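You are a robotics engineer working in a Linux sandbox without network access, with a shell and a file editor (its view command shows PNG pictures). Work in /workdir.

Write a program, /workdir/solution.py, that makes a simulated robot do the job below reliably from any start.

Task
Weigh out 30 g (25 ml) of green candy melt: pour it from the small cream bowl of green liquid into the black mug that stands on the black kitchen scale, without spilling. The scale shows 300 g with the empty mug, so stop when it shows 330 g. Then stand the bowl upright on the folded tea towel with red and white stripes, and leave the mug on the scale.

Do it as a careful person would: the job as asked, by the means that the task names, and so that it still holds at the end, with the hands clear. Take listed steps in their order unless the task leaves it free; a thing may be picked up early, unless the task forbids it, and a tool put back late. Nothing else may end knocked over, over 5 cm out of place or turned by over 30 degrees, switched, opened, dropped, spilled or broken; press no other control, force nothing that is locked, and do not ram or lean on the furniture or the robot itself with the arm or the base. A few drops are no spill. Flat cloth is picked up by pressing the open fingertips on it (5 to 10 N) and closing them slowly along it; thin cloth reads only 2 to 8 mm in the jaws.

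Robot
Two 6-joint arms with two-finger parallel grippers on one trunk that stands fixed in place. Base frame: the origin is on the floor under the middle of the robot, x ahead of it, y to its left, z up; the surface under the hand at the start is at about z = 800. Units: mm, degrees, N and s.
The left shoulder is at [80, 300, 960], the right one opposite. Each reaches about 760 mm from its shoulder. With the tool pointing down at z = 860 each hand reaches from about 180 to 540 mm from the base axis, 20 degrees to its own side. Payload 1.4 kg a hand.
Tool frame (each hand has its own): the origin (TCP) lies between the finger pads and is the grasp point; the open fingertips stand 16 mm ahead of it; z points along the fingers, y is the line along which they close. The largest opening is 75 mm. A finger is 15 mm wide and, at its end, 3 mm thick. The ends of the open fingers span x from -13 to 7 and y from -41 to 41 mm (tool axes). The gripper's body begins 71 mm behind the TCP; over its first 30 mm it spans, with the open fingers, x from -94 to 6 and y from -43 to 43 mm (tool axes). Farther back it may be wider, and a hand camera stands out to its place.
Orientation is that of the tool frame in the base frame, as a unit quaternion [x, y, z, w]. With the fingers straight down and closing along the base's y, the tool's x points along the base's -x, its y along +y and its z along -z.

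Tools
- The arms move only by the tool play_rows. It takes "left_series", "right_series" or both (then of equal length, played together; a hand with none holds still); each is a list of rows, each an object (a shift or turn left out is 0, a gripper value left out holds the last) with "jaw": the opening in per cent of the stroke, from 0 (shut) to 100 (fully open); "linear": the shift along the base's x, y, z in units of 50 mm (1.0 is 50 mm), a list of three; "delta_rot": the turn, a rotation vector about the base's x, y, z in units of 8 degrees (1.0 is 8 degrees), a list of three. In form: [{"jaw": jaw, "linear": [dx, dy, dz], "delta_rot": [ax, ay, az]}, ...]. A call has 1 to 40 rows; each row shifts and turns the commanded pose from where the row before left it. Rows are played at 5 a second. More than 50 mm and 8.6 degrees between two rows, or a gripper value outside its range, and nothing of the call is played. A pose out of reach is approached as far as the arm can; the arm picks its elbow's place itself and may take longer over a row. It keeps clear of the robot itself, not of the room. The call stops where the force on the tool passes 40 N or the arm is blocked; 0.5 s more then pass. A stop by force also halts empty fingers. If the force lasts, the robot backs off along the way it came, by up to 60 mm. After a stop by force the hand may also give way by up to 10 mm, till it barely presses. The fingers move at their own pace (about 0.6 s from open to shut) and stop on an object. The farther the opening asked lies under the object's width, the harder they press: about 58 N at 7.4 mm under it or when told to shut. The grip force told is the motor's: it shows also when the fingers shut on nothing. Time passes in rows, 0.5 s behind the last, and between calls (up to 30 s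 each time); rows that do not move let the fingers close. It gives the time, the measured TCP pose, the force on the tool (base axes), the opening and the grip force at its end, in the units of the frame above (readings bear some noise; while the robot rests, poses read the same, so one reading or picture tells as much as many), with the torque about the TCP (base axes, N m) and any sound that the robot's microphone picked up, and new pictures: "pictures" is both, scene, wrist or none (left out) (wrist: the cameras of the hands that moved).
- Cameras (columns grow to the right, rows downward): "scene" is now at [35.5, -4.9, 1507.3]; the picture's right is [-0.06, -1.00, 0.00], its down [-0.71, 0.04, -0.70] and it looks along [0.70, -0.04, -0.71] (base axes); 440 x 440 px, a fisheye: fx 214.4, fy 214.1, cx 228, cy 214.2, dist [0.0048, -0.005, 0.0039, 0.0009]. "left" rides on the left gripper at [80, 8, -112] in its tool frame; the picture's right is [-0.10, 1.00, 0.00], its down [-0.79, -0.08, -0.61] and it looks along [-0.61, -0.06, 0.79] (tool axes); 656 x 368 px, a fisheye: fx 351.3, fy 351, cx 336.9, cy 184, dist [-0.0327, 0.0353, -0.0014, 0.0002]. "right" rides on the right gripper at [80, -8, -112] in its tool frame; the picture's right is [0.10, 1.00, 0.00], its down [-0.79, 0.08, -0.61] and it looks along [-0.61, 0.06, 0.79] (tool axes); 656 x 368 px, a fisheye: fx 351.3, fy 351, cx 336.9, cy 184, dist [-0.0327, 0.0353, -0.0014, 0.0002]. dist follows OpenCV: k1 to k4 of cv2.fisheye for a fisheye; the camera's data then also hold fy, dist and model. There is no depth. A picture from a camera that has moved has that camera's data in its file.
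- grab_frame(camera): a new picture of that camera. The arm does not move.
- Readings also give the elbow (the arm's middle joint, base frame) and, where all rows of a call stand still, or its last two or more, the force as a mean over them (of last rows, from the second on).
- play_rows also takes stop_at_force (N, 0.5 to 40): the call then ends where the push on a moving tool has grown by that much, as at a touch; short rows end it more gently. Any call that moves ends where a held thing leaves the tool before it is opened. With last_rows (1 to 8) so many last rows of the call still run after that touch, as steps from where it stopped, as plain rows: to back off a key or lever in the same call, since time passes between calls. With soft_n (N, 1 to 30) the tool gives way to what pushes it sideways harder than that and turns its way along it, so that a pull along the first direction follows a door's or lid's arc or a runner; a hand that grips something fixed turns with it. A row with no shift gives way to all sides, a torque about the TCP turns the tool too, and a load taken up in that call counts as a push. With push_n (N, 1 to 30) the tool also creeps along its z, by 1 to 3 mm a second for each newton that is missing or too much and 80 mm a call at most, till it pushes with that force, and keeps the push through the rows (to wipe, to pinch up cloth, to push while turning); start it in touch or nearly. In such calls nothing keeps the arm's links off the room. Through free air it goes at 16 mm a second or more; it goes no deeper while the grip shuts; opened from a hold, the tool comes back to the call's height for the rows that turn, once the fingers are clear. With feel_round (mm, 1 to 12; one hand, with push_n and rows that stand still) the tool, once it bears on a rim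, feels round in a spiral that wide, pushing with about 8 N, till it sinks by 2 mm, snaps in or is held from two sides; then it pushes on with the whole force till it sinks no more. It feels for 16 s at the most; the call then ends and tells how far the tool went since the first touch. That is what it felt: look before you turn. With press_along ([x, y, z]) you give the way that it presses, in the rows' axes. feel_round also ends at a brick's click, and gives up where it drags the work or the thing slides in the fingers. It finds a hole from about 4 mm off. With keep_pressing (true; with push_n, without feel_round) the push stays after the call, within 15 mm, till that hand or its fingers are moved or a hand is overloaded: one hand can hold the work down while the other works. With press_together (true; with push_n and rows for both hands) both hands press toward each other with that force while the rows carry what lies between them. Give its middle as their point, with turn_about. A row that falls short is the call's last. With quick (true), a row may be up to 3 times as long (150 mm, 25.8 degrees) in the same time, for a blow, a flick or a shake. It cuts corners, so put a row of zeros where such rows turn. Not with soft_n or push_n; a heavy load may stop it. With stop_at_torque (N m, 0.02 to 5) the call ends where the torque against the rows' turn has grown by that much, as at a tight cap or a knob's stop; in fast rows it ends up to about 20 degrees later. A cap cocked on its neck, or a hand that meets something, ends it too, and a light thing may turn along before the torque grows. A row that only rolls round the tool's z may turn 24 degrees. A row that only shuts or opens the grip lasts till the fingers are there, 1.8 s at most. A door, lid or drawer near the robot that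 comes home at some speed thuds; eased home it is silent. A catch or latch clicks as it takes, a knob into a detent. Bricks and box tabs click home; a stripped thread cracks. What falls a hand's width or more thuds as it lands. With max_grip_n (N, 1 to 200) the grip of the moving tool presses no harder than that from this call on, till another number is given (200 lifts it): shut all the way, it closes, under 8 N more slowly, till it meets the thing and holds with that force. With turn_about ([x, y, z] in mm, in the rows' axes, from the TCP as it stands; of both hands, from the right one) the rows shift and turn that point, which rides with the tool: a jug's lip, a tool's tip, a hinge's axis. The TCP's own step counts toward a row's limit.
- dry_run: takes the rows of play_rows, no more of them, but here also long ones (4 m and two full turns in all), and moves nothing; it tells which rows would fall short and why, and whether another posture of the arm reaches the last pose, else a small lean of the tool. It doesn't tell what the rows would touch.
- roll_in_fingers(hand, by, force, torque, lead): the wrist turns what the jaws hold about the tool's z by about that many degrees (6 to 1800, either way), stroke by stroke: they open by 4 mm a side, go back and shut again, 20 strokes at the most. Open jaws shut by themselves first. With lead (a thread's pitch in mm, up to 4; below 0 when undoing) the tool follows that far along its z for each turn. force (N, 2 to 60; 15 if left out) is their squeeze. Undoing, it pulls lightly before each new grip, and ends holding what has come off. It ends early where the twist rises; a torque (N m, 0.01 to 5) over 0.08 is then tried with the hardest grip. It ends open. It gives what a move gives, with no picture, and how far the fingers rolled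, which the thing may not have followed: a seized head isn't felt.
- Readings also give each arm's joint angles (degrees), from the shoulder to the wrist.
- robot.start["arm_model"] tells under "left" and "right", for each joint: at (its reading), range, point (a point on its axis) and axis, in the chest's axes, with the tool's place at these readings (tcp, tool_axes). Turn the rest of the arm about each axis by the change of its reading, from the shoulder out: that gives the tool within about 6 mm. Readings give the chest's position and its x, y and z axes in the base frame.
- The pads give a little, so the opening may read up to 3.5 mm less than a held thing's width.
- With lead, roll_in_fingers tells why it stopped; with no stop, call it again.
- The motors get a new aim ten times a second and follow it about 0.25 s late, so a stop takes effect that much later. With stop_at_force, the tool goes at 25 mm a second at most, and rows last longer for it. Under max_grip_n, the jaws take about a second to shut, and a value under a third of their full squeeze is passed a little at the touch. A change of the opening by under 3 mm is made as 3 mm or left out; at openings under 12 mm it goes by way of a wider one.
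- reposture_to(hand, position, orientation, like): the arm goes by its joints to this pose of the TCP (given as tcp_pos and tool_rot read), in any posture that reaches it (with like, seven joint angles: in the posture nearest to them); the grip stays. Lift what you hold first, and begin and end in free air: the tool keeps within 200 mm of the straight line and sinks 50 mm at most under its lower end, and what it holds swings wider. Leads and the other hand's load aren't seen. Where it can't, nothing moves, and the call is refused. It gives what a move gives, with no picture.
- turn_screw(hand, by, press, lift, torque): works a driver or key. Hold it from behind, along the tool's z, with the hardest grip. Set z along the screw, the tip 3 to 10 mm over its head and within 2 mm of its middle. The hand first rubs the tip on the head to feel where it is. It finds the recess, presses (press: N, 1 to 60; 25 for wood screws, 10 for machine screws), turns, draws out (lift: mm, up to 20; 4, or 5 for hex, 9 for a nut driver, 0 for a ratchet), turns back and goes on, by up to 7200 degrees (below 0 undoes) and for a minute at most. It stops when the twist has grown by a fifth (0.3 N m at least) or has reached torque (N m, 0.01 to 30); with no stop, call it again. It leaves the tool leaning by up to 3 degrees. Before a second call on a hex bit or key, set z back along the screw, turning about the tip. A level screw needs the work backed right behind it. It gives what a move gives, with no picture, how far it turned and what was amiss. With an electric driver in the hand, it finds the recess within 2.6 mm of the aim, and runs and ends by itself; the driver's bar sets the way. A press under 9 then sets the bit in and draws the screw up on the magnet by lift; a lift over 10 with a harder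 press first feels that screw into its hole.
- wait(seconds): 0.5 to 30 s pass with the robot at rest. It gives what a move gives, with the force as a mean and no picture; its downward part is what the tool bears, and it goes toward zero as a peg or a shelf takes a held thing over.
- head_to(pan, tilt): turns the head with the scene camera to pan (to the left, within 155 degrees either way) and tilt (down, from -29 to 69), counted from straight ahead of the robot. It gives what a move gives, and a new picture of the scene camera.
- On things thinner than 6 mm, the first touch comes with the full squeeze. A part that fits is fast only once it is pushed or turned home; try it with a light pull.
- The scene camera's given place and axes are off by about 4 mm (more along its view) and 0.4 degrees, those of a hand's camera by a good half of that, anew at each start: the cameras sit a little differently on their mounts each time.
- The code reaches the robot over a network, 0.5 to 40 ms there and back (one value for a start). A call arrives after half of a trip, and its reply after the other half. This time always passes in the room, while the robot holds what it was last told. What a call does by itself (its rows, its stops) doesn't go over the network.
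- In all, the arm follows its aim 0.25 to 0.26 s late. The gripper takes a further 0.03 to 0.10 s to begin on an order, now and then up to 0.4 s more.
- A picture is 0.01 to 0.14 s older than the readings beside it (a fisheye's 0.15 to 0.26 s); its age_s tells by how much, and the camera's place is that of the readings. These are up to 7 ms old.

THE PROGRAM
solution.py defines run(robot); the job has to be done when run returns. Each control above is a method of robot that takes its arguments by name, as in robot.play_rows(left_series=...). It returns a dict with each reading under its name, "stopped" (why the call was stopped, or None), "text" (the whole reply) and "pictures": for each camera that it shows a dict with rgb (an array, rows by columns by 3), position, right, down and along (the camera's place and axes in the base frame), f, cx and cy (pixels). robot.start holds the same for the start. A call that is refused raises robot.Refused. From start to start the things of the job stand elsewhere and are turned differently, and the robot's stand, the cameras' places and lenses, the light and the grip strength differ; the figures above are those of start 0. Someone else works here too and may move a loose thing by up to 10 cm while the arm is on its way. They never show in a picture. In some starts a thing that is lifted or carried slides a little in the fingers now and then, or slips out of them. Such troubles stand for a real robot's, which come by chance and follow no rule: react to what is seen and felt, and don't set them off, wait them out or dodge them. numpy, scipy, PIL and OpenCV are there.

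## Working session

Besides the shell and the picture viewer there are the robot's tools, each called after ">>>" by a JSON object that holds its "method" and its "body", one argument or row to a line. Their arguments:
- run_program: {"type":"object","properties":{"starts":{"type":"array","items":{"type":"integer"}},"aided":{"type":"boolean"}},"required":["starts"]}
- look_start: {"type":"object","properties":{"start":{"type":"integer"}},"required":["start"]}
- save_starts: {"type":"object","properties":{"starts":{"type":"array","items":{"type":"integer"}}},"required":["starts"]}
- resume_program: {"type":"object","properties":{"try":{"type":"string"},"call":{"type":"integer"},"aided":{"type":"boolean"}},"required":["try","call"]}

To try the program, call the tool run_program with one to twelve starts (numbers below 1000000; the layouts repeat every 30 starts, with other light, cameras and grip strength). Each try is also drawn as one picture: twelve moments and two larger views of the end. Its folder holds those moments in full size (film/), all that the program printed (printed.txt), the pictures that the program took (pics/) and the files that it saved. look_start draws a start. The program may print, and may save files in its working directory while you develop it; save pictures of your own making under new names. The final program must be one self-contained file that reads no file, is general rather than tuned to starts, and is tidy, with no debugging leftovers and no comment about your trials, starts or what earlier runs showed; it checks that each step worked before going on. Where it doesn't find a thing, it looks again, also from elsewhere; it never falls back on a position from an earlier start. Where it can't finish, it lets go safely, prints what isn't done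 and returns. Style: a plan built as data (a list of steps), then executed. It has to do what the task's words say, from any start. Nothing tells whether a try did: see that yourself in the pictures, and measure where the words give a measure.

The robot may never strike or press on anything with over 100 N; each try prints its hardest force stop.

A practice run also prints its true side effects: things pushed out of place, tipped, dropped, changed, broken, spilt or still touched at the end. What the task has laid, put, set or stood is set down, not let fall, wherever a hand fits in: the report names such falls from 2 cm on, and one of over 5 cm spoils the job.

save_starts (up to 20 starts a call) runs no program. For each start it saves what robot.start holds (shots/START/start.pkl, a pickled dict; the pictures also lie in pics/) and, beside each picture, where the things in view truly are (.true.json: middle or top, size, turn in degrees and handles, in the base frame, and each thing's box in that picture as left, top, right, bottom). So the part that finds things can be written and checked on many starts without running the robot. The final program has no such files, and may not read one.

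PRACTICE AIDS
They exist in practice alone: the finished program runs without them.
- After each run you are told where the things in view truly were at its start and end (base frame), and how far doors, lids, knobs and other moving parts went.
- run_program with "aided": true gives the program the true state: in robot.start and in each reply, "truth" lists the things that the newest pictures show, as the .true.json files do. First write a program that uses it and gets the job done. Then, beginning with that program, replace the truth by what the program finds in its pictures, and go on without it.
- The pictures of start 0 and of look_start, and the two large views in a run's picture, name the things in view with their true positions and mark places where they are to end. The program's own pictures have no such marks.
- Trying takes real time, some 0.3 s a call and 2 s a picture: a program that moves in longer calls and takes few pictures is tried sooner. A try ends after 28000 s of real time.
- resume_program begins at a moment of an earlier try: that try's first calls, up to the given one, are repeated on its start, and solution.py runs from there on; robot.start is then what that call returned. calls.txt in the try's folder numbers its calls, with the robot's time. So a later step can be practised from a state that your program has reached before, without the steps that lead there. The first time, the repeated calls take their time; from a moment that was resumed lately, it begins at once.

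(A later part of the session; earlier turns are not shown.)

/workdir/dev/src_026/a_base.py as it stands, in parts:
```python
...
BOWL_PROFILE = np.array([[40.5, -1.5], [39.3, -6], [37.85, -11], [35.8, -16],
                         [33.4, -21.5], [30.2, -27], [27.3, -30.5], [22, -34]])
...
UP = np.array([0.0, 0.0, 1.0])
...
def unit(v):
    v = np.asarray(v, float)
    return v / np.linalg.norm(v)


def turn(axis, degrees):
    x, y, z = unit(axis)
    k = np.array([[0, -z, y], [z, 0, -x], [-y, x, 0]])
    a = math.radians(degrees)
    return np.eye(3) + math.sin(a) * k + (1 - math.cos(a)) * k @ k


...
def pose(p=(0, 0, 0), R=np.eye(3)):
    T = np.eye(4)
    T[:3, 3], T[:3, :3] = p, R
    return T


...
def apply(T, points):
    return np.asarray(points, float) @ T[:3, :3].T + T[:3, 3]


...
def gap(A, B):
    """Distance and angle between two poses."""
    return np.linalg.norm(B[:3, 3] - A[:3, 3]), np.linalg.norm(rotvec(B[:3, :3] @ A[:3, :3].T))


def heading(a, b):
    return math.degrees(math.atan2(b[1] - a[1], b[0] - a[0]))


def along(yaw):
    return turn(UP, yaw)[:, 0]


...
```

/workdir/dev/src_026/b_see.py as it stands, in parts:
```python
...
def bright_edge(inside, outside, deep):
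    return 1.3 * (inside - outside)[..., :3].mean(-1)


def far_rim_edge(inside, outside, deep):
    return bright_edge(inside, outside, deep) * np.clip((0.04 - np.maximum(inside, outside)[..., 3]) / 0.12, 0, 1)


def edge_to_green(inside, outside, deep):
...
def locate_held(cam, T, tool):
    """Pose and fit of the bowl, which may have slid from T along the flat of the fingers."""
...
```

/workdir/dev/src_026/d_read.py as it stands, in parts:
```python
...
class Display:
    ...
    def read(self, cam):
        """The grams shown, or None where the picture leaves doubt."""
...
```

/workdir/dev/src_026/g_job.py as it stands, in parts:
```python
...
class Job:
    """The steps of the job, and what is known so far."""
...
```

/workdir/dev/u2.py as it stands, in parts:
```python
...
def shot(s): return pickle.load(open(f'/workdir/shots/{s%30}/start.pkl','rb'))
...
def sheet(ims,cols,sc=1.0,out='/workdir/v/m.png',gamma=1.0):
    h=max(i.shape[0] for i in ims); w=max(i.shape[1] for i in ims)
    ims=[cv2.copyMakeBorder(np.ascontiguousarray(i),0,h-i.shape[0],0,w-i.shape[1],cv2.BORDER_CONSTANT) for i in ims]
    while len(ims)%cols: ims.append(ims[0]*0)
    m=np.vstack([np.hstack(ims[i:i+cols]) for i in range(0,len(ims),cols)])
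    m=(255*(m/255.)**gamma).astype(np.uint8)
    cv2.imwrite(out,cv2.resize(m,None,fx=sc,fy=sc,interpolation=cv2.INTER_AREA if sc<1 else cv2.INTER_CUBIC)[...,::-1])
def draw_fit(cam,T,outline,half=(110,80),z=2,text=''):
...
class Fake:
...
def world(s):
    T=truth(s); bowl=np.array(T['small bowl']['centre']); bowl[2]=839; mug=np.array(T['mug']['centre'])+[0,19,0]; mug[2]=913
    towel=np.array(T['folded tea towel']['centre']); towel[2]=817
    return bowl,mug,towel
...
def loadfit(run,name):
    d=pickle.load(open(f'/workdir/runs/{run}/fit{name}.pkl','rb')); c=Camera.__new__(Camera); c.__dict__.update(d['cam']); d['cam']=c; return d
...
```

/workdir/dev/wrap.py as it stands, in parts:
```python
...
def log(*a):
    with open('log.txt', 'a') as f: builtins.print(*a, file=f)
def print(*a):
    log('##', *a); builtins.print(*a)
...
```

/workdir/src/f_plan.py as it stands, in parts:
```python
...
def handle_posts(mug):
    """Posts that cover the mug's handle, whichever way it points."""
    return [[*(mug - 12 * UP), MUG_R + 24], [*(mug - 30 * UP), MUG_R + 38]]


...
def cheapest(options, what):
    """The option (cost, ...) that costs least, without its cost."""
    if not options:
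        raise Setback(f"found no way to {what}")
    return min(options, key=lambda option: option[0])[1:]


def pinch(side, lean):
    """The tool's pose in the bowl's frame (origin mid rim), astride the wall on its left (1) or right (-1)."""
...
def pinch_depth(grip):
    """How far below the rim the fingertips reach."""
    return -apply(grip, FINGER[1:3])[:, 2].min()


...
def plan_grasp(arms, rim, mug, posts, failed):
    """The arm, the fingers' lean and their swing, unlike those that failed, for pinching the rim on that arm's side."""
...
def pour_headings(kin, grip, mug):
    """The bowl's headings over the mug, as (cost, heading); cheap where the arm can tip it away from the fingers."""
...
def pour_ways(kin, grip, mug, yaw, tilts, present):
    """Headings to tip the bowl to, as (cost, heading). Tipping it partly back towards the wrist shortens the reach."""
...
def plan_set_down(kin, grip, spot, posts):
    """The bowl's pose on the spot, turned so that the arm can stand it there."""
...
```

```bash
cd /workdir; ls runs | tail -30; cat dev/t32.py; cat dev/t11.py; cat dev/u2.py; cat runs/026_1033*/printed.txt
```

```text
023_start184
023_start185
023_start187
023_start188
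023_start190
024_start210
024_start213
024_start214
024_start215
024_start217
024_start218
024_start220
025_start222
025_start227
025_start229
025_start232
025_start233
026_start1021
026_start1022
026_start1026
026_start1029
026_start1031
026_start1033
026_start1034
026_start1035
026_start1036
026_start1038
027_start1021
027_start1033
027_start1035
exec(open('/workdir/dev/u2.py').read())
from multiprocessing import Pool
def one(f):
    run=f.split('/')[-2]; n=f.split('fit')[-1][:-4]; d=loadfit(run,n); cam=d['cam']; rng=np.random.default_rng(int(n[:-1])); out=[]
    span=45 if d['span']>30 else 20 if d['span']==14 else 12
    def ok(T):
        M,s=locate(cam,T,bowl_outline,span); fa=unit(cam.p-M[:3,3])[2]>0.25
        return s, gap(M,T)[0]<span, (not fa or shows_green(cam,M)), fa, gap(M,d['M'])[0]
    out.append(('true',span,*ok(d['T']),run,n))
    for i in range(3):
        T=shifted(d['T'],along(rng.uniform(0,360))*rng.uniform(span+25,100))
        try: out.append(('false',span,*ok(T),run,n))
        except Exception as e: print('ERR',run,n,repr(e))
    return out
fs=sorted(glob.glob('/workdir/runs/02[02]*/fit*b.pkl'))
with Pool(2) as p: res=sum(p.map(one,fs),[])
for span in (45,20,12):
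    t=[r for r in res if r[0]=='true' and r[1]==span]; f=[r for r in res if r[0]=='false' and r[1]==span]
    print(span,'true',len(t),[('%.2f'%r[2],int(r[3]),int(r[4]),int(r[5])) for r in sorted(t,key=lambda r:r[2])[:5]],'rejected by other',[(r[7],r[8]) for r in t if not(r[3] and r[4])])
    g=sorted([r for r in f if r[3] and r[4]],key=lambda r:-r[2])
    print(span,'false',len(f),len(g),[('%.2f'%r[2],int(r[5]),round(r[6])) for r in g[:14]])
exec(open('/workdir/dev/u2.py').read())
import time
for s in map(int,sys.argv[1:]):
    st=shot(s); j=Job(Fake(st)); bowl,mug,towel=world(s); j.mug=mug; j.scale=pose(mug+[-18,-1,-95]); j.candles=[[mug[0]+295,mug[1]-39,950,38],[mug[0]+456,mug[1]+264,988,38]]
    t0=time.time(); posts=j.posts()
    try:
        arm,lean,yaw=plan_grasp(j.arms,bowl,mug,posts,[]); yaw=heading(arm.kin.shoulder,bowl)+arm.kin.side*yaw; posts=posts+handle_posts(mug); t1=time.time(); kin=arm.kin
        grip=pinch(kin.side,lean); py=cheapest(pour_headings(kin,grip,mug),'tip')[0]; peek=plan_peek(arm,grip,mug,py)
        cam=arm.camera_at(peek@grip); cam.hide_behind(apply(peek,BOWL_HULL)); vis=sample(cam.free,cam.project(mug+circle(39))).mean()
        back=np.clip(np.linalg.norm((bowl-kin.shoulder)[:2])-520,0,65); up=level([*(bowl-back*along(heading(kin.shoulder,bowl)))[:2],CARRY_HEIGHT],yaw)
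        sy=heading(np.zeros(2),plan_set_down(kin,grip,towel,posts)[:2,0])
        way=([B@grip for B in (level(bowl+40*UP,yaw),shifted(up,8*UP),level(peek[:3,3]+45*UP,py),peek,pour_pose(mug,py,py-90*kin.side,0),shifted(pour_pose(mug,py,py-90*kin.side,0),25*UP),level([*towel[:2],995],sy))]); path=trace(kin,way)
        if not path: print('   seg',[i for i in range(len(way)-1) if not trace(kin,way[i:i+2])],[i for i in range(len(way)) if not trace(kin,way[i:i+1])])
        v=[a for a in j.arms if a is not arm][0]; v.q_aim=v.kin.inverse(pose([300,400*v.kin.side,1000],pointing_down(15*v.kin.side,15)),EASY_POSTURE)[0]
        tipping=[pour_pose(mug,py,py-90*kin.side,t) for t in (0,25,50)]; q0=trace(kin,[tipping[0]@grip])[0]
        others=np.vstack([balls(kin,kin.inverse(B@grip,q0)[0]) for B in tipping]+[[*apply(B,-10*UP),43] for B in tipping])
        disp=mug+[-104,-1,-95]; t2=time.time(); q=plan_view(v,disp,others,posts,[]); c=v.camera_at(v.kin.forward(q)).p-disp
        asd=[plan_aside(kin,grip,B)[:2,3].round() for B in (up,level([*peek[:2,3],CARRY_HEIGHT],py),level([*towel[:2],CARRY_HEIGHT],sy))]
        qp=kin.inverse(pose([300,400*kin.side,1000],pointing_down(15*kin.side,15)),EASY_POSTURE)[0]; qh=trace(kin,[approach(kin,level(bowl+8*UP,yaw),lean)[0]])[0]
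        px=[arm.camera_at(T).project(bowl-15*UP)[1].round() for T in approach(kin,level(bowl+8*UP,yaw),lean)[1:2]]; q4=trace(kin,[level(bowl,yaw)@grip]); q4=q4 and q4[0][2].round()
        a2,l2,y2=plan_grasp(j.arms,towel+39*UP,mug,j.posts(),[]); y2=heading(a2.kin.shoulder,towel)+a2.kin.side*y2; p2=trace(a2.kin,approach(a2.kin,level(towel+39*UP,y2),l2))
        way=min(pour_ways(kin,grip,mug+10*UP,py,(3,22,42),None))[1]; print(s,'back',round(abs(way-py)-90),'px',px[0],'q4',q4,'regrip',a2.hand,l2,'%.0f %.0f'%(y2-heading(a2.kin.shoulder,towel),max(q[2] for q in p2)),'|',arm.hand,lean,'sw %.0f pour %.0f set %.0f'%(yaw-heading(kin.shoulder,bowl),py-heading(kin.shoulder,mug),sy-heading(kin.shoulder,towel)),'vis %.2f'%vis,'path',path and '%.0f'%min(room(balls(kin,q),posts) for q in path),
              'swing %.0f'%min(room(balls(kin,q),posts) for q in np.linspace(qp,qh,12)),'set %.0f'%room(balls(kin,trace(kin,[level(towel+39*UP,sy)@grip])[0]),posts),'view %.0f %.0f'%(np.linalg.norm(c),np.degrees(np.arcsin(unit(c)[2]))),q.round().astype(int),'t %.1f %.1f'%(t1-t0,time.time()-t2))
    except Setback as e: print(s,'FAIL',e)
import pickle, json, glob, sys, os
for f in sorted(glob.glob('/workdir/src/[a-z]_*.py')): exec(compile(open(f).read(),f,'exec'))
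np.set_printoptions(precision=1, suppress=True, linewidth=170)
def shot(s): return pickle.load(open(f'/workdir/shots/{s%30}/start.pkl','rb'))
def truth(s):
    t={}
    for c in ['scene','left','right']:
        for x in json.load(open(f'/workdir/shots/{s%30}/pics/000_{c}.true.json'))['things']: t[x['name']]=x
    return t
def loadpic(f):
    d=json.load(open(f.replace('.png','.json'))); d['rgb']=cv2.imread(f)[...,::-1].copy(); return d
def rep(run,n): return pickle.load(open(f'/workdir/runs/{run}/rep{n:03d}.pkl','rb'))
def sheet(ims,cols,sc=1.0,out='/workdir/v/m.png',gamma=1.0):
    h=max(i.shape[0] for i in ims); w=max(i.shape[1] for i in ims)
    ims=[cv2.copyMakeBorder(np.ascontiguousarray(i),0,h-i.shape[0],0,w-i.shape[1],cv2.BORDER_CONSTANT) for i in ims]
    while len(ims)%cols: ims.append(ims[0]*0)
    m=np.vstack([np.hstack(ims[i:i+cols]) for i in range(0,len(ims),cols)])
    m=(255*(m/255.)**gamma).astype(np.uint8)
    cv2.imwrite(out,cv2.resize(m,None,fx=sc,fy=sc,interpolation=cv2.INTER_AREA if sc<1 else cv2.INTER_CUBIC)[...,::-1])
def draw_fit(cam,T,outline,half=(110,80),z=2,text=''):
    c=cam.project(T[:3,3]-10*T[:3,2])
    M=np.array([[z,0,z*(half[0]-c[0])],[0,z,z*(half[1]-c[1])]])
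    im=cv2.warpAffine(cam.rgb,M,(2*half[0]*z,2*half[1]*z),flags=cv2.INTER_CUBIC)
    for _,uv,n,k in drawn(cam,T,outline):
        for p,g in zip(uv,sample(cam.free,uv)>0.9):
            x=M@[p[0],p[1],1]; cv2.circle(im,(int(round(x[0])),int(round(x[1]))),1,(0,255,255) if g else (255,0,255),-1)
    cv2.putText(im,text,(3,14),0,0.5,(255,255,255),1)
    return im
if os.path.exists('/workdir/v/m.png'): os.remove('/workdir/v/m.png')
class Fake:
    def __init__(s,st): s.start=st
def world(s):
    T=truth(s); bowl=np.array(T['small bowl']['centre']); bowl[2]=839; mug=np.array(T['mug']['centre'])+[0,19,0]; mug[2]=913
    towel=np.array(T['folded tea towel']['centre']); towel[2]=817
    return bowl,mug,towel
def rpose(r,h): return pose(r[h+'_tcp_pos'],Rot.from_quat(r[h+'_tool_rot']).as_matrix())
_m={}
def oldcam(run,n):
    r=rep(run,n); h=[k for k in r['pictures']][0]; s=int(run.split('start')[1]); st=shot(s)
    if (run,h) not in _m:
        lens=Camera(loadpic(f'/workdir/runs/{run}/pics/000_{h}.png')); mount=np.linalg.inv(rpose(st,h))@pose(lens.p,lens.R)
        mount[:3,3]+=camera_shift(lens.placed(mount),st[h+'_width']); _m[run,h]=lens,mount
    lens,mount=_m[run,h]; P=rpose(r,h); cam=lens.placed(P@mount); cam.rgb=r['pictures'][h]['rgb']
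    for f in fingers(r[h+'_width']): cam.hide_behind(apply(P,f))
    return cam,P,r
def loadfit(run,name):
    d=pickle.load(open(f'/workdir/runs/{run}/fit{name}.pkl','rb')); c=Camera.__new__(Camera); c.__dict__.update(d['cam']); d['cam']=c; return d
def jcam(run,n,width):
    f=glob.glob(f'/workdir/runs/{run}/pics/{int(n):03d}_*.png')[0]; h=f.split('_')[-1][:-4]; st=shot(int(run.split('start')[1]))
    if (run,h,1) not in _m:
        lens=Camera(loadpic(f'/workdir/runs/{run}/pics/000_{h}.png')); nom=np.linalg.inv(rpose(st,h))@pose(lens.p,lens.R); mount=nom.copy()
        mount[:3,3]+=camera_shift(lens.placed(mount),st[h+'_width']); _m[run,h,1]=lens,mount,nom
    lens,mount,nom=_m[run,h,1]; c=Camera(loadpic(f)); P=pose(c.p,c.R)@np.linalg.inv(nom); cam=lens.placed(P@mount); cam.rgb=c.rgb
    for g in fingers(width): cam.hide_behind(apply(P,g))
    return cam,Pcat: 'runs/026_1033*/printed.txt': No such file or directory
```

```bash
cd /workdir; ls runs/026_start1033 runs/026_start1035; cat runs/026_start1033/printed.txt; cat runs/026_start1035/printed.txt; cat runs/026_start1021/printed.txt; head -c 1500 runs/026_start1033/calls.txt; wc runs/026_start1033/calls.txt; ls -d runs/027*/*.pkl | wc -l
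```

```text
runs/026_start1033:
calls.txt
film
film.png
pics
printed.txt
solution.py

runs/026_start1035:
calls.txt
film
film.png
pics
printed.txt
solution.py
Could not pour until the scale shows 330 g: the hold was no longer good, so the bowl was put down.
Could not stand the bowl on the towel: found no way to set the bowl down.
Could not stand the bowl on the towel: found no way to set the bowl down.
Could not stand the bowl on the towel: found no way to set the bowl down.
Could not stand the bowl on the towel: found no way to set the bowl down.
Could not stand the bowl on the towel: found no way to set the bowl down.
Could not stand the bowl on the towel: found no way to set the bowl down.
Could not stand the bowl on the towel: found no way to set the bowl down.
While letting go: found no way to set the bowl down.
Not done: stand the bowl on the towel.
Could not pour until the scale shows 330 g: the hold was no longer good, so the bowl was put down.
Could not pick up the bowl: the bowl does not stand where it was seen.
Could not pick up the bowl: the bowl does not stand where it was seen.
Done: the scale shows 330 g and the bowl stands on the towel.
Could not pick up the bowl: the fingers did not get astride the rim.
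Done: the scale shows 330 g and the bowl stands on the towel.
1 2.8 s play_rows
2 5.3 s play_rows
3 7.8 s play_rows
4 10.3 s play_rows
5 11.5 s head_to
6 20.5 s play_rows
7 22.4 s play_rows
8 23.4 s wait
9 23.4 s grab_frame
10 27.9 s play_rows
11 28.9 s wait
12 28.9 s grab_frame
13 31.7 s play_rows
14 32.7 s wait
15 32.7 s grab_frame
16 33.8 s play_rows
17 34.8 s wait
18 34.8 s grab_frame
19 37.7 s play_rows
20 38.7 s wait
21 38.8 s grab_frame
22 42.4 s play_rows
23 43.7 s play_rows
24 44.8 s wait
25 44.8 s grab_frame
26 48.8 s play_rows
27 49.8 s wait
28 49.8 s grab_frame
29 54.0 s play_rows
30 55.7 s play_rows
31 57.2 s play_rows
32 58.2 s wait
33 58.2 s grab_frame
34 63.9 s play_rows
35 73.1 s play_rows
36 75.2 s play_rows
37 76.8 s wait
38 76.8 s grab_frame
39 78.5 s wait
40 78.5 s grab_frame
41 79.6 s wait
42 79.6 s grab_frame
43 89.0 s play_rows
44 91.1 s play_rows
45 93.6 s play_rows
46 93.7 s grab_frame
47 94.7 s wait
48 94.7 s grab_frame
49 101.1 s play_rows
50 104.4 s play_rows
51 104.4 s grab_frame
52 106.6 s play_rows
53 107.5 s play_rows
54 108.5 s play_rows
55 109.4 s play_rows
56 110.3 s play_rows
57 111.2 s play_rows
58 112.2 s play_rows
59 113.1 s play_rows
60 114.0 s play_rows
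61 115.0 s play_rows
62 115.9 s play_rows
63 116.8 s play_rows
64 119.1 s play_rows
65 121.7 s play_rows
66 124.2 s play_rows
67 126.9 s play_rows
68 128.4 s play_rows
69 129.5 s head_to
70 141.1 s play_rows
71 143.1 s play_rows
72 144.1 s wait
73 144.1 s grab_frame
74 147.8 s play_rows
75 148.8 s wait
76 148.8 s grab_frame
77 151.8 s play_rows
7 330 1320 7003 runs/026_start1033/calls.txt
126
```

```bash
cd /workdir; cat > dev/t50.py <<'EOF'
exec(open('/workdir/dev/u2.py').read())
from multiprocessing import Pool
def slid(grip,angle,slide=0):
    tool=grip; tips,normal=apply(tool,[0,0,8]),tool[:3,1]
    down=unit(np.cross(normal,np.cross(normal,UP))); R=turn(normal,angle)
    B=pose(tips-R@tips+slide*down,R)
    return np.linalg.inv(B)@tool
def setd(kin,g,towel,posts):
    out=''
    for short in (0,12,24,36):
        try:
            plan_set_down(kin,g,towel-short*along(heading(kin.shoulder,towel)),posts); return str(short)
        except Setback: pass
    return 'X'
def one(s):
    st=shot(s); j=Job(Fake(st)); bowl,mug,towel=world(s); j.mug=mug; j.scale=pose(mug+[-18,-1,-95]); j.candles=[[mug[0]+295,mug[1]-39,950,38],[mug[0]+456,mug[1]+264,988,38]]
    posts=j.posts(); line='%2d'%s
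    for at in (bowl,towel+39*UP):
        arm,lean,sw=plan_grasp(j.arms,at,mug,posts,[]); kin=arm.kin; grip=pinch(kin.side,lean)
        py=cheapest(pour_headings(kin,grip,mug),'tip')[0]
        line+=' | %s %d d(bowl,mug,towel) %3.0f %3.0f %3.0f'%(arm.hand[0],lean,*[np.linalg.norm((p-kin.shoulder)[:2]) for p in (at,mug,towel)])
        for a in (-7,0,7,14):
            g=slid(grip,a)
            ok=lambda y: bool(pour_ways(kin,g,mug+12*UP,y,(14,28,42),None))
            p='o' if ok(py) else 'y' if any(ok(heading(kin.shoulder,mug)+kin.side*w) for w in range(-40,61,10)) else 'X'
            line+=' %s/%-2s'%(p,setd(kin,g,towel,posts+handle_posts(mug)))
    return line
with Pool(2) as p:
    for l in p.imap(one,range(30)): print(l,flush=True)
EOF
time python3 dev/t50.py; nproc
```

```text
 0 | l 56 d(bowl,mug,towel) 724 565 371 o/0  o/0  o/0  o/0  | r 38 d(bowl,mug,towel) 494 375 494 o/0  o/0  o/0  o/0 
 1 | l 48 d(bowl,mug,towel) 698 565 360 o/0  o/0  o/0  o/0  | r 38 d(bowl,mug,towel) 543 375 543 o/0  o/0  o/0  o/0 
 2 | r 38 d(bowl,mug,towel) 631 297 425 o/0  o/0  o/0  o/0  | r 38 d(bowl,mug,towel) 425 297 425 o/0  o/0  o/0  o/0 
 3 | r 46 d(bowl,mug,towel) 696 358 501 o/0  o/0  o/0  o/0  | r 38 d(bowl,mug,towel) 501 358 501 o/0  o/0  o/0  o/0 
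 4 | l 54 d(bowl,mug,towel) 720 526 334 o/0  o/0  o/0  o/0  | l 38 d(bowl,mug,towel) 334 526 334 o/0  o/0  o/0  o/0 
 5 | l 56 d(bowl,mug,towel) 717 635 410 o/0  o/0  o/0  o/0  | r 38 d(bowl,mug,towel) 469 406 469 o/0  o/0  o/0  o/0 
 6 | r 42 d(bowl,mug,towel) 686 347 373 o/0  o/0  o/0  o/0  | r 38 d(bowl,mug,towel) 373 347 373 o/0  o/0  o/0  o/0 
 7 | l 56 d(bowl,mug,towel) 725 526 369 o/0  o/0  o/0  o/0  | l 38 d(bowl,mug,towel) 369 526 369 o/0  o/0  o/0  o/0 
 8 | r 38 d(bowl,mug,towel) 618 406 547 o/0  o/0  o/0  o/0  | r 38 d(bowl,mug,towel) 547 406 547 o/0  o/0  o/0  o/0 
 9 | r 38 d(bowl,mug,towel) 627 297 377 o/0  o/0  o/0  o/0  | r 38 d(bowl,mug,towel) 377 297 377 o/0  o/0  o/0  o/0 
10 | r 38 d(bowl,mug,towel) 650 297 399 o/0  o/0  o/0  o/0  | r 38 d(bowl,mug,towel) 399 297 399 o/0  o/0  o/0  o/0 
11 | l 44 d(bowl,mug,towel) 686 565 351 o/0  o/0  o/0  o/0  | r 38 d(bowl,mug,towel) 450 375 450 o/0  o/0  o/0  o/0 
12 | l 62 d(bowl,mug,towel) 739 560 377 o/0  o/0  o/0  o/0  | r 38 d(bowl,mug,towel) 539 441 539 o/0  o/0  o/0  o/0 
13 | l 46 d(bowl,mug,towel) 695 596 386 o/0  o/0  o/0  o/0  | r 38 d(bowl,mug,towel) 633 486 633 o/12 o/0  o/0  o/0 
14 | l 40 d(bowl,mug,towel) 670 565 315 o/0  o/0  o/0  o/0  | r 38 d(bowl,mug,towel) 577 375 577 o/0  o/0  o/0  o/0 
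15 | l 44 d(bowl,mug,towel) 673 579 341 o/0  o/0  o/0  o/0  | r 38 d(bowl,mug,towel) 447 310 447 o/0  o/0  o/0  o/0 
16 | l 40 d(bowl,mug,towel) 679 560 377 o/0  o/0  o/0  o/0  | r 38 d(bowl,mug,towel) 515 441 515 o/0  o/0  o/0  o/0 
17 | r 38 d(bowl,mug,towel) 607 297 456 o/0  o/0  o/0  o/0  | r 38 d(bowl,mug,towel) 456 297 456 o/0  o/0  o/0  o/0 
18 | r 38 d(bowl,mug,towel) 647 406 541 o/0  o/0  o/0  o/0  | r 38 d(bowl,mug,towel) 541 406 541 o/0  o/0  o/0  o/0 
19 | r 38 d(bowl,mug,towel) 625 406 551 o/0  o/0  o/0  o/0  | r 38 d(bowl,mug,towel) 551 406 551 o/0  o/0  o/0  o/0 
20 | r 54 d(bowl,mug,towel) 719 468 556 o/0  o/0  o/0  o/0  | r 38 d(bowl,mug,towel) 556 468 556 o/0  o/0  o/0  o/0 
21 | l 46 d(bowl,mug,towel) 695 565 314 o/0  o/0  o/0  o/0  | r 38 d(bowl,mug,towel) 570 375 570 o/0  o/0  o/0  o/0 
22 | l 40 d(bowl,mug,towel) 654 565 345 o/0  o/0  o/0  o/0  | r 38 d(bowl,mug,towel) 536 375 536 o/0  o/0  o/0  o/0 
23 | l 44 d(bowl,mug,towel) 691 526 354 o/0  o/0  o/0  o/0  | l 38 d(bowl,mug,towel) 354 526 354 o/0  o/0  o/0  o/0 
24 | l 44 d(bowl,mug,towel) 690 526 314 o/0  o/0  o/0  o/0  | r 38 d(bowl,mug,towel) 524 398 524 o/0  o/0  o/0  o/0 
25 | r 48 d(bowl,mug,towel) 698 357 461 o/0  o/0  o/0  o/0  | r 38 d(bowl,mug,towel) 461 357 461 o/0  o/0  o/0  o/0 
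26 | r 38 d(bowl,mug,towel) 637 375 520 o/0  o/0  o/0  o/0  | r 38 d(bowl,mug,towel) 520 375 520 o/0  o/0  o/0  o/0 
27 | l 40 d(bowl,mug,towel) 658 565 358 o/0  o/0  o/0  o/0  | r 38 d(bowl,mug,towel) 523 375 523 o/0  o/0  o/0  o/0 
28 | r 48 d(bowl,mug,towel) 698 396 531 o/0  o/0  o/0  o/0  | r 38 d(bowl,mug,towel) 531 396 531 o/0  o/0  o/0  o/0 
29 | l 40 d(bowl,mug,towel) 648 565 374 o/0  o/0  o/0  o/0  | r 38 d(bowl,mug,towel) 460 375 460 o/0  o/0  o/0  o/0 
2
real	2m23.539s
user	4m33.375s
sys	0m1.023s
```

```bash
cd /workdir; python3 - <<'EOF'
import re
def sub(f,a,b):
    s=open(f).read(); assert s.count(a)==1,(f,a,s.count(a)); open(f,'w').write(s.replace(a,b))
sub('src/b_see.py','''def far_rim_edge(inside, outside, deep):
    return bright_edge(inside, outside, deep) * np.clip((0.04 - np.maximum(inside, outside)[..., 3]) / 0.12, 0, 1)
''','''def far_rim_edge(inside, outside, deep):
    step = bright_edge(inside, outside, deep)
    return np.maximum(step, -0.8 * step) * np.clip((0.04 - np.maximum(inside, outside)[..., 3]) / 0.12, 0, 1)
''')
EOF
sed -i 's/20 if d\[.span.\]==14 else 12/20 if d["span"]>13 else 12/; s#runs/02\[02\]\*#runs/02[0247]*#' dev/t32.py; time python3 dev/t32.py
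```

```text
45 true 43 [('0.37', 1, 1, 1), ('0.40', 1, 1, 1), ('0.42', 1, 1, 1), ('0.44', 1, 1, 1), ('0.44', 1, 1, 1)] rejected by other []
45 false 129 4 [('0.43', 0, 105), ('0.41', 1, 45), ('0.35', 1, 26), ('0.18', 1, 107)]
20 true 33 [('0.50', 1, 1, 0), ('0.52', 1, 1, 0), ('0.55', 1, 1, 1), ('0.55', 1, 1, 0), ('0.56', 1, 1, 1)] rejected by other []
20 false 99 32 [('0.32', 0, 55), ('0.31', 0, 113), ('0.30', 0, 54), ('0.29', 0, 98), ('0.25', 0, 103), ('0.25', 0, 41), ('0.25', 0, 51), ('0.25', 0, 63), ('0.25', 0, 97), ('0.24', 0, 81), ('0.23', 0, 38), ('0.23', 0, 52), ('0.22', 0, 109), ('0.22', 0, 108)]
12 true 84 [('0.45', 1, 1, 0), ('0.46', 1, 1, 0), ('0.47', 1, 1, 0), ('0.47', 1, 1, 0), ('0.48', 1, 1, 0)] rejected by other []
12 false 252 161 [('0.57', 0, 66), ('0.54', 0, 82), ('0.39', 0, 34), ('0.39', 0, 70), ('0.38', 0, 45), ('0.38', 0, 79), ('0.37', 0, 71), ('0.37', 0, 65), ('0.36', 0, 41), ('0.36', 0, 85), ('0.36', 0, 62), ('0.35', 0, 42), ('0.35', 0, 37), ('0.35', 0, 66)]
real	1m13.058s
user	2m12.899s
sys	0m3.987s
```

```bash
cd /workdir; cp src/b_see.py /tmp/b_new.py; cp dev/src_026/b_see.py src/b_see.py; python3 dev/t32.py; cp /tmp/b_new.py src/b_see.py
```

```text
45 true 43 [('0.33', 1, 1, 1), ('0.36', 1, 1, 1), ('0.38', 1, 1, 1), ('0.42', 1, 1, 1), ('0.42', 1, 1, 1)] rejected by other []
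45 false 129 2 [('0.23', 0, 107), ('0.18', 1, 107)]
20 true 33 [('0.45', 1, 1, 1), ('0.47', 1, 1, 1), ('0.48', 1, 1, 0), ('0.48', 1, 1, 1), ('0.49', 1, 1, 0)] rejected by other []
20 false 99 28 [('0.31', 0, 50), ('0.28', 0, 98), ('0.26', 0, 56), ('0.25', 0, 102), ('0.25', 0, 62), ('0.24', 0, 93), ('0.23', 0, 68), ('0.23', 0, 52), ('0.22', 0, 88), ('0.22', 0, 108), ('0.20', 0, 54), ('0.20', 0, 81), ('0.20', 0, 102), ('0.20', 0, 95)]
12 true 84 [('0.35', 1, 1, 0), ('0.37', 1, 1, 0), ('0.40', 1, 1, 0), ('0.40', 1, 1, 0), ('0.41', 1, 1, 0)] rejected by other [('020_start26', '030b')]
12 false 252 157 [('0.57', 0, 66), ('0.54', 0, 82), ('0.40', 0, 48), ('0.39', 0, 66), ('0.39', 0, 34), ('0.39', 0, 70), ('0.37', 0, 71), ('0.36', 0, 41), ('0.36', 0, 67), ('0.36', 0, 85), ('0.36', 0, 62), ('0.35', 0, 42), ('0.35', 0, 37), ('0.35', 0, 39)]
```

```bash
cd /workdir; cat > dev/t51.py <<'EOF'
exec(open('/workdir/dev/u2.py').read())
from multiprocessing import Pool
new=far_rim_edge
def old(inside, outside, deep):
    return bright_edge(inside, outside, deep) * np.clip((0.04 - np.maximum(inside, outside)[..., 3]) / 0.12, 0, 1)
def one(f):
    global far_rim_edge
    run=f.split('/')[-2]; n=f.split('fit')[-1][:-4]; d=loadfit(run,n); cam=d['cam']; out=[]
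    for k in (old,new):
        far_rim_edge=k; out.append(locate_held(cam,d['T'],d['tool']))
    (A,a),(B,b)=out
    return run,n,a,b,gap(A,B)[0],np.degrees(np.arccos(min(1,A[:3,2]@B[:3,2])))
fs=sorted(glob.glob('/workdir/runs/02[02457]*/fit*h.pkl'))
with Pool(2) as p: res=p.map(one,fs)
print(len(res),'mean',np.mean([r[2] for r in res]),np.mean([r[3] for r in res]))
print('lowest',[('%.2f/%.2f'%r[2:4]) for r in sorted(res,key=lambda r:r[3])[:12]])
for r in res:
    if r[4]>2 or r[5]>2.5: print(r[0],r[1],'%.2f %.2f d %.1f a %.1f'%r[2:])
EOF
time python3 dev/t51.py
```

```text
252 mean 0.5339860826322569 0.5872597618206962
lowest ['0.43/0.43', '0.39/0.43', '0.37/0.43', '0.42/0.44', '0.41/0.45', '0.44/0.46', '0.46/0.47', '0.47/0.47', '0.44/0.47', '0.43/0.48', '0.43/0.48', '0.46/0.48']
020_start126 024h 0.51 0.53 d 2.5 a 2.6
020_start126 028h 0.50 0.52 d 3.6 a 2.0
020_start126 032h 0.46 0.60 d 4.6 a 1.8
020_start126 198h 0.59 0.68 d 4.0 a 3.4
020_start126 272h 0.59 0.62 d 4.3 a 1.9
020_start129 024h 0.53 0.58 d 2.6 a 1.4
020_start129 034h 0.44 0.56 d 2.4 a 1.1
020_start129 049h 0.41 0.53 d 2.4 a 1.2
020_start131 092h 0.54 0.64 d 4.8 a 2.5
020_start131 178h 0.61 0.65 d 2.7 a 2.0
020_start136 018h 0.46 0.47 d 12.7 a 4.3
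020_start136 028h 0.50 0.50 d 4.2 a 2.0
020_start136 205h 0.55 0.54 d 3.2 a 1.6
020_start138 024h 0.44 0.47 d 3.8 a 1.8
020_start138 027h 0.50 0.52 d 2.7 a 2.1
020_start138 033h 0.53 0.58 d 4.4 a 1.5
020_start138 109h 0.56 0.60 d 4.1 a 2.6
020_start141 073h 0.42 0.44 d 7.8 a 4.7
020_start141 221h 0.43 0.48 d 4.1 a 2.0
020_start141 224h 0.45 0.49 d 2.2 a 1.2
020_start144 021h 0.54 0.54 d 7.4 a 1.5
020_start144 190h 0.56 0.55 d 6.7 a 3.3
020_start144 234h 0.51 0.55 d 4.1 a 2.3
020_start145 028h 0.55 0.54 d 5.5 a 0.4
020_start145 071h 0.53 0.53 d 6.5 a 1.9
020_start145 215h 0.50 0.52 d 5.2 a 0.8
020_start145 218h 0.42 0.52 d 4.4 a 2.4
020_start145 222h 0.36 0.50 d 1.3 a 12.2
020_start148 030h 0.56 0.66 d 2.6 a 1.6
020_start148 035h 0.62 0.74 d 2.3 a 1.6
020_start148 181h 0.63 0.72 d 2.1 a 1.5
020_start148 329h 0.61 0.75 d 2.4 a 1.6
020_start148 475h 0.57 0.74 d 2.4 a 1.7
020_start148 623h 0.58 0.72 d 2.4 a 1.5
020_start148 771h 0.55 0.71 d 3.1 a 1.9
020_start148 919h 0.55 0.71 d 2.5 a 1.5
020_start26 047h 0.46 0.58 d 2.0 a 1.5
020_start26 051h 0.43 0.48 d 3.3 a 2.4
020_start26 056h 0.51 0.63 d 2.9 a 1.4
020_start26 266h 0.58 0.62 d 3.5 a 2.2
020_start26 269h 0.38 0.66 d 5.8 a 1.7
020_start26 278h 0.45 0.59 d 3.7 a 2.3
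020_start61 036h 0.56 0.58 d 2.2 a 1.5
020_start61 067h 0.57 0.67 d 2.5 a 1.4
020_start61 137h 0.53 0.66 d 3.6 a 2.1
020_start61 177h 0.53 0.65 d 5.7 a 1.5
020_start61 197h 0.49 0.61 d 8.3 a 2.3
020_start61 265h 0.47 0.62 d 6.1 a 2.5
022_start135 028h 0.55 0.60 d 11.5 a 1.6
022_start135 044h 0.41 0.59 d 1.5 a 12.2
022_start135 148h 0.36 0.49 d 2.4 a 1.5
022_start135 215h 0.33 0.56 d 3.5 a 22.4
022_start148 224h 0.42 0.62 d 2.1 a 0.4
022_start152 027h 0.52 0.55 d 2.8 a 1.9
022_start152 030h 0.49 0.51 d 2.3 a 1.8
022_start152 183h 0.41 0.52 d 4.5 a 1.8
022_start164 021h 0.57 0.57 d 2.6 a 2.3
022_start164 027h 0.55 0.54 d 3.2 a 1.9
022_start164 032h 0.50 0.61 d 4.1 a 2.0
022_start164 036h 0.50 0.58 d 4.1 a 2.4
022_start164 082h 0.45 0.57 d 3.7 a 2.1
022_start164 091h 0.51 0.58 d 2.6 a 0.8
022_start164 266h 0.55 0.60 d 3.7 a 1.2
022_start164 269h 0.43 0.54 d 4.4 a 2.0
022_start164 273h 0.56 0.59 d 5.5 a 2.2
022_start61 083h 0.50 0.56 d 3.8 a 1.6
022_start61 142h 0.57 0.66 d 3.2 a 1.8
022_start61 199h 0.49 0.59 d 3.1 a 1.5
024_start213 030h 0.46 0.55 d 8.2 a 4.7
024_start213 081h 0.38 0.52 d 4.7 a 8.4
024_start213 221h 0.35 0.51 d 3.7 a 9.7
024_start217 182h 0.56 0.53 d 5.2 a 0.8
024_start217 188h 0.61 0.62 d 2.3 a 1.3
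024_start218 021h 0.49 0.60 d 2.6 a 1.3
024_start218 024h 0.49 0.58 d 3.9 a 1.5
024_start218 166h 0.50 0.59 d 2.4 a 1.0
024_start218 169h 0.41 0.61 d 5.6 a 2.2
024_start220 033h 0.54 0.56 d 2.9 a 1.2
025_start222 164h 0.57 0.59 d 2.7 a 1.7
025_start222 168h 0.58 0.59 d 4.4 a 2.0
025_start222 174h 0.55 0.59 d 2.8 a 1.8
025_start222 180h 0.47 0.52 d 3.7 a 1.7
025_start222 184h 0.54 0.61 d 4.1 a 1.8
025_start222 188h 0.44 0.50 d 9.1 a 1.8
025_start222 429h 0.49 0.57 d 4.6 a 2.4
025_start227 021h 0.44 0.56 d 10.1 a 1.6
025_start227 025h 0.45 0.51 d 6.6 a 1.0
025_start227 031h 0.48 0.64 d 4.7 a 1.2
025_start227 121h 0.41 0.58 d 2.0 a 1.1
025_start227 126h 0.44 0.58 d 2.9 a 1.4
025_start227 165h 0.56 0.57 d 3.6 a 1.5
025_start227 168h 0.45 0.54 d 2.7 a 2.3
025_start227 175h 0.42 0.57 d 2.2 a 1.7
025_start227 183h 0.46 0.59 d 2.6 a 1.4
025_start227 285h 0.33 0.62 d 3.4 a 8.3
025_start229 038h 0.39 0.43 d 2.6 a 1.6
025_start229 048h 0.43 0.54 d 2.8 a 1.0
025_start229 056h 0.41 0.45 d 4.7 a 2.0
025_start229 171h 0.37 0.58 d 2.4 a 1.1
025_start229 176h 0.44 0.51 d 10.1 a 3.9
025_start229 273h 0.47 0.52 d 6.4 a 3.0
025_start229 276h 0.43 0.65 d 7.7 a 3.0
025_start232 031h 0.62 0.58 d 4.0 a 2.5
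025_start232 135h 0.49 0.56 d 3.7 a 1.9
025_start232 187h 0.42 0.51 d 5.2 a 2.2
025_start232 193h 0.54 0.55 d 3.4 a 1.6
025_start232 290h 0.40 0.57 d 7.8 a 3.6
025_start233 028h 0.62 0.57 d 4.8 a 0.8
025_start233 033h 0.61 0.62 d 2.9 a 1.7
025_start233 036h 0.54 0.59 d 3.9 a 2.1
025_start233 126h 0.57 0.64 d 2.8 a 1.7
025_start233 160h 0.56 0.56 d 5.0 a 2.5
025_start233 292h 0.52 0.54 d 6.2 a 2.8
025_start233 295h 0.46 0.48 d 6.3 a 2.5
027_start1021 092h 0.56 0.56 d 6.9 a 3.3
027_start1021 204h 0.42 0.62 d 0.7 a 16.3
027_start1021 213h 0.50 0.57 d 3.2 a 1.6
027_start1033 018h 0.55 0.59 d 7.3 a 2.2
027_start1033 131h 0.50 0.56 d 3.7 a 1.9
027_start1033 205h 0.50 0.56 d 2.4 a 1.4
027_start1035 033h 0.51 0.55 d 2.3 a 2.5
027_start1035 110h 0.54 0.61 d 3.8 a 2.9
027_start1035 198h 0.51 0.67 d 4.0 a 1.5
real	3m22.249s
user	6m35.436s
sys	0m2.603s
```

```bash
cd /workdir; cat > dev/t52.py <<'EOF'
exec(open('/workdir/dev/u2.py').read())
new=far_rim_edge
def old(inside, outside, deep):
    return bright_edge(inside, outside, deep) * np.clip((0.04 - np.maximum(inside, outside)[..., 3]) / 0.12, 0, 1)
ims=[]
for a in sys.argv[1:]:
    run,n=a.split(':'); d=loadfit(run,n); cam=d['cam']
    for k in (old,new):
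        far_rim_edge=k; M,s=locate_held(cam,d['T'],d['tool']); B=np.linalg.inv(M)@d['tool']
        ims.append(draw_fit(cam,M,bowl_outline,half=(120,85),text='%s %s %s %.2f dep %.0f ln %.0f'%(run[-4:],n,k.__name__[:3],s,pinch_depth(B),np.degrees(np.arctan2(-B[2, 0], -B[2, 2])))))
sheet(ims,4,0.95,gamma=0.75)
EOF
python3 dev/t52.py 020_start145:222h 022_start135:044h 022_start135:215h 027_start1021:204h 024_start213:221h 020_start136:018h 022_start135:028h 025_start227:021h
```

```text
(no output)
```

View /workdir/v/m.png

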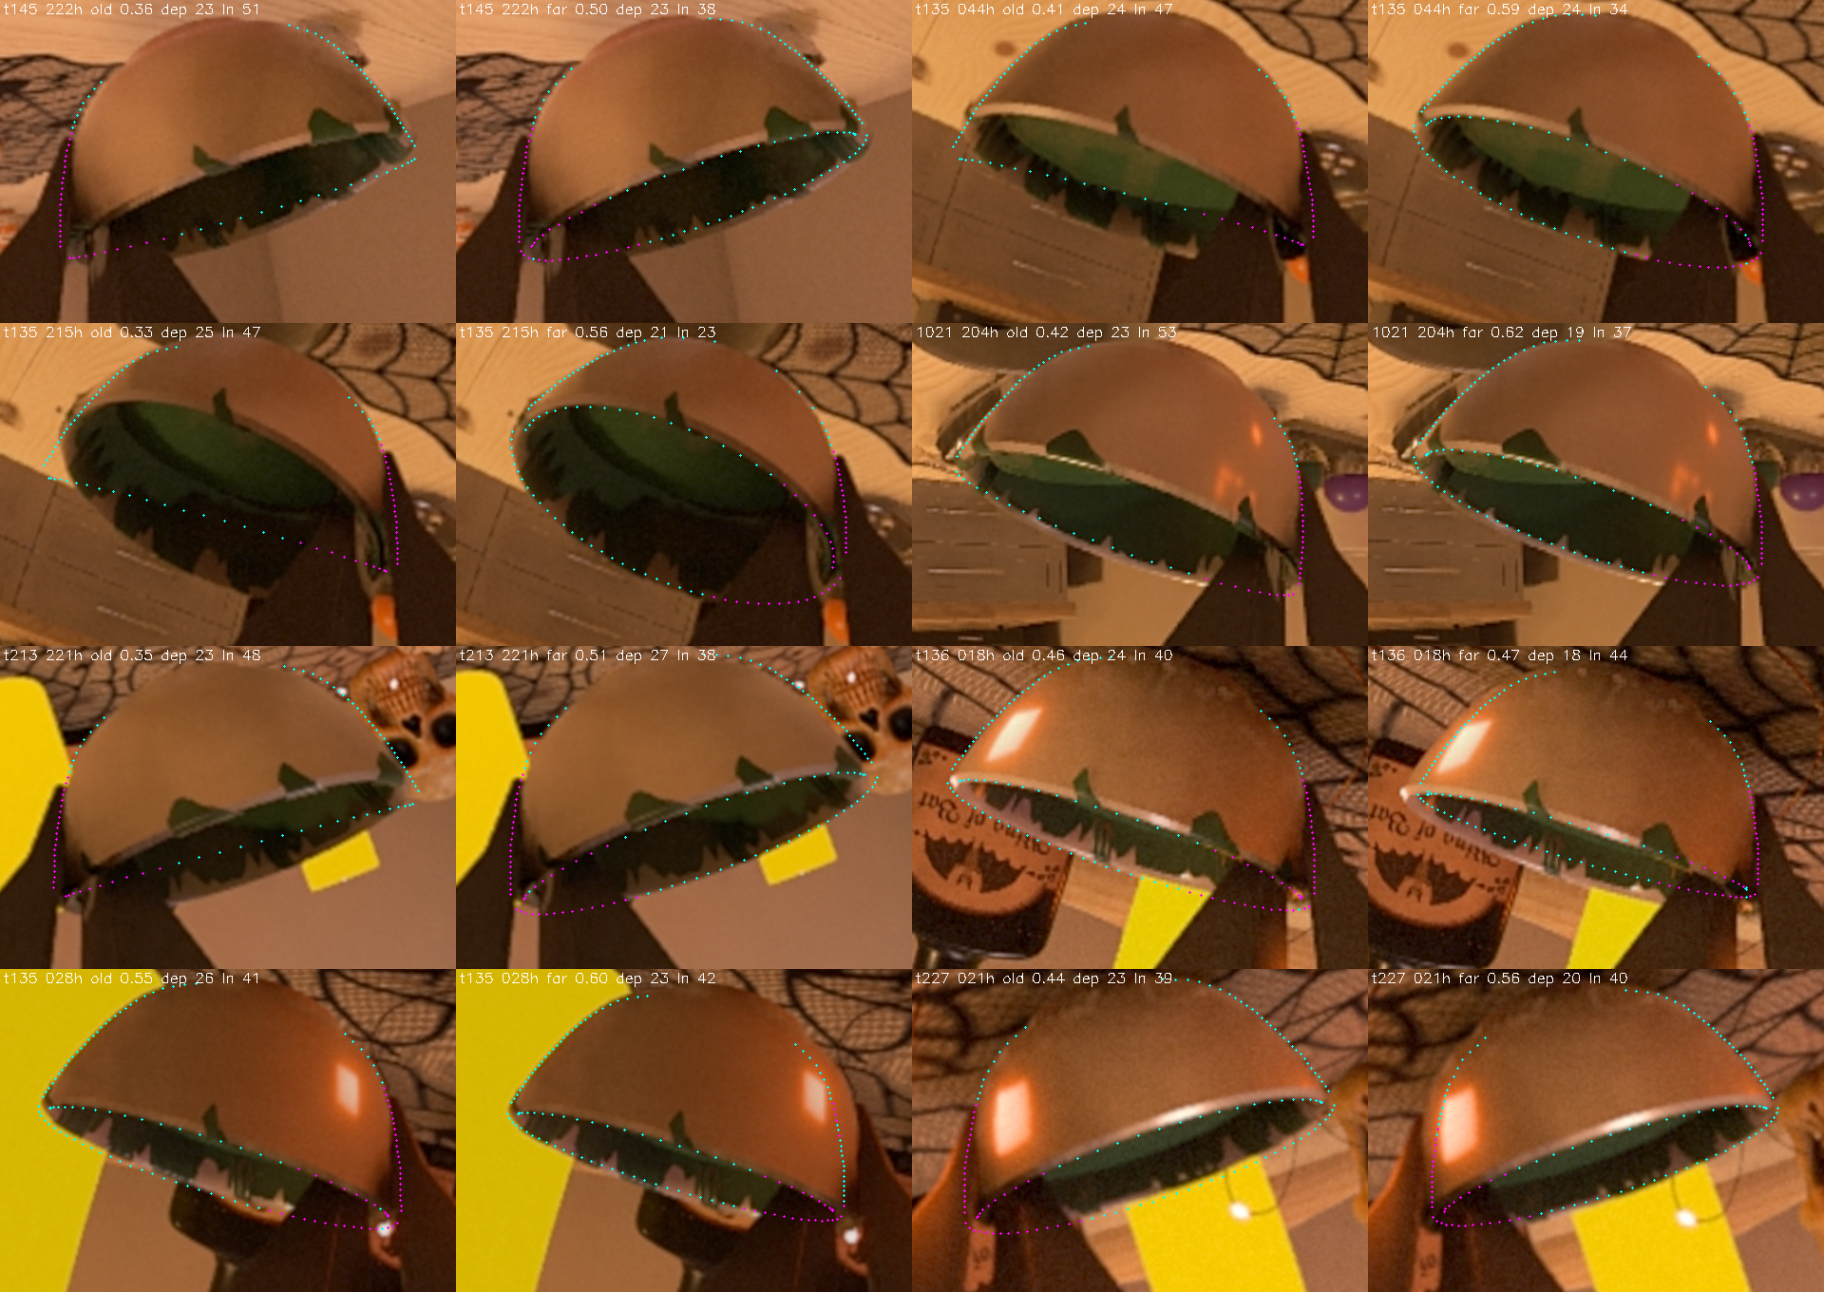

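```bash
cd /workdir; cat > dev/t53.py <<'EOF'
exec(open('/workdir/dev/u2.py').read())
from multiprocessing import Pool
import re
def mk(cap):
    def k(inside, outside, deep):
        step=bright_edge(inside, outside, deep)
        e=step if cap==0 else np.maximum(step,-0.8*step) if cap==9 else np.maximum(step,cap*np.tanh(-step/cap/2))
        return e * np.clip((0.04 - np.maximum(inside, outside)[..., 3]) / 0.12, 0, 1)
    return k
caps=[float(a) for a in sys.argv[1:]]
def one(f):
    global far_rim_edge
    run=f.split('/')[-2]; n=f.split('fit')[-1][:-4]; d=loadfit(run,n); cam=d['cam']; out={}
    w=[float(re.search(r' w (\S+)',l).group(1)) for l in open(f'/workdir/runs/{run}/log.txt') if 'HELD' in l and int(l.split()[0])==int(n[:-1])][0]
    for c in caps:
        far_rim_edge=mk(c); M,s=locate_held(cam,d['T'],d['tool']); out[c]=(np.linalg.inv(d['tool'])@M,s)
    return run,n,w,out
fs=sorted(glob.glob('/workdir/runs/02[02457]*/fit*h.pkl'))
with Pool(2) as p: res=p.map(one,fs)
pickle.dump(res,open('/tmp/t53_%s.pkl'%'_'.join(sys.argv[1:]),'wb'))
for c in caps:
    d=[];a=[]
    for r0,r1 in zip(res,res[1:]):
        (A,s0),(B,s1)=r0[3][c],r1[3][c]
        if r0[0]==r1[0] and abs(r0[2]-r1[2])<0.15:
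            d.append(gap(A,B)[0]); a.append(np.degrees(np.arccos(min(1,A[:3,2]@B[:3,2]))))
    s=np.array([r[3][c][1] for r in res])
    print(c,len(d),'d',np.percentile(d,[50,75,90,97]),'a',np.percentile(a,[50,75,90,97]),'mean %.2f'%s.mean(),'<.45',(s<0.45).sum(),'<.4',(s<0.4).sum())
EOF
time python3 dev/t53.py 0 9 0.12 0.2
```

```text
0.0 111 d [1.5 3.1 4.5 6.8] a [1.  1.9 3.3 6.9] mean 0.53 <.45 49 <.4 13
9.0 111 d [1.4 3.2 5.8 8.6] a [1.1 2.2 3.  4.1] mean 0.59 <.45 5 <.4 0
0.12 111 d [1.5 3.4 5.  7.1] a [1.  1.8 2.8 4.8] mean 0.56 <.45 12 <.4 0
0.2 111 d [1.7 3.7 5.1 7. ] a [1.2 2.1 2.7 3.9] mean 0.58 <.45 9 <.4 1
real	6m58.798s
user	13m35.302s
sys	0m5.030s
```

```bash
cd /workdir; python3 - <<'EOF'
exec(open('/workdir/dev/u2.py').read())
res=pickle.load(open('/tmp/t53_0_9_0.12_0.2.pkl','rb'))
# distance of bowl centre from the fingertip-mid: radial misfit of the wall
def radial(M):
    B=np.linalg.inv(M); tip=apply(B,[0,0,8]); r=np.hypot(*tip[:2]); return r-np.interp(-tip[2],-BOWL_PROFILE[:,1],BOWL_PROFILE[:,0]), np.linalg.norm(M[:3,3]-[80,0,-112])
for c in (0,9,0.12,0.2):
    x=np.array([radial(r[3][c][0]) for r in res if r[3][c][1]>0.45]); print(c,np.percentile(x[:,0],[3,10,50,90,97]),x[:,0].std().round(2),'away',x[:,1].mean().round(1))
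for r in res:
    if (r[0][-3:],r[1]) in [('145','222h'),('135','044h'),('135','215h'),('021','204h'),('213','221h'),('136','018h'),('135','028h'),('227','021h')]:
        print(r[0],r[1],*['| %.2f away %.0f ln %.0f'%(s,radial(M)[1],np.degrees(np.arctan2(-np.linalg.inv(M)[2,0],-np.linalg.inv(M)[2,2]))) for M,s in r[3].values()])
EOF
```

```text
0 [-5.3 -4.8 -4.2 -1.9 -0.8] 1.26 away 144.7
9 [-5.  -4.7 -4.1 -2.  -0.1] 1.29 away 145.7
0.12 [-5.1 -4.8 -4.1 -2.  -0.7] 1.21 away 145.1
0.2 [-5.2 -4.8 -4.1 -1.8 -0.2] 1.29 away 145.4
020_start136 018h | 0.46 away 142 ln 40 | 0.47 away 154 ln 44 | 0.46 away 142 ln 40 | 0.46 away 142 ln 40
020_start145 222h | 0.36 away 145 ln 51 | 0.50 away 146 ln 38 | 0.48 away 147 ln 39 | 0.50 away 147 ln 39
022_start135 028h | 0.55 away 140 ln 41 | 0.60 away 151 ln 42 | 0.55 away 148 ln 40 | 0.56 away 148 ln 40
022_start135 044h | 0.41 away 142 ln 47 | 0.59 away 143 ln 34 | 0.52 away 143 ln 34 | 0.56 away 143 ln 34
022_start135 215h | 0.33 away 144 ln 47 | 0.56 away 147 ln 23 | 0.46 away 148 ln 25 | 0.48 away 149 ln 25
024_start213 221h | 0.35 away 142 ln 48 | 0.51 away 138 ln 38 | 0.45 away 141 ln 39 | 0.49 away 141 ln 39
025_start227 021h | 0.44 away 142 ln 39 | 0.56 away 151 ln 40 | 0.53 away 152 ln 41 | 0.57 away 152 ln 41
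027_start1021 204h | 0.42 away 149 ln 53 | 0.62 away 149 ln 37 | 0.58 away 145 ln 36 | 0.61 away 149 ln 37
```

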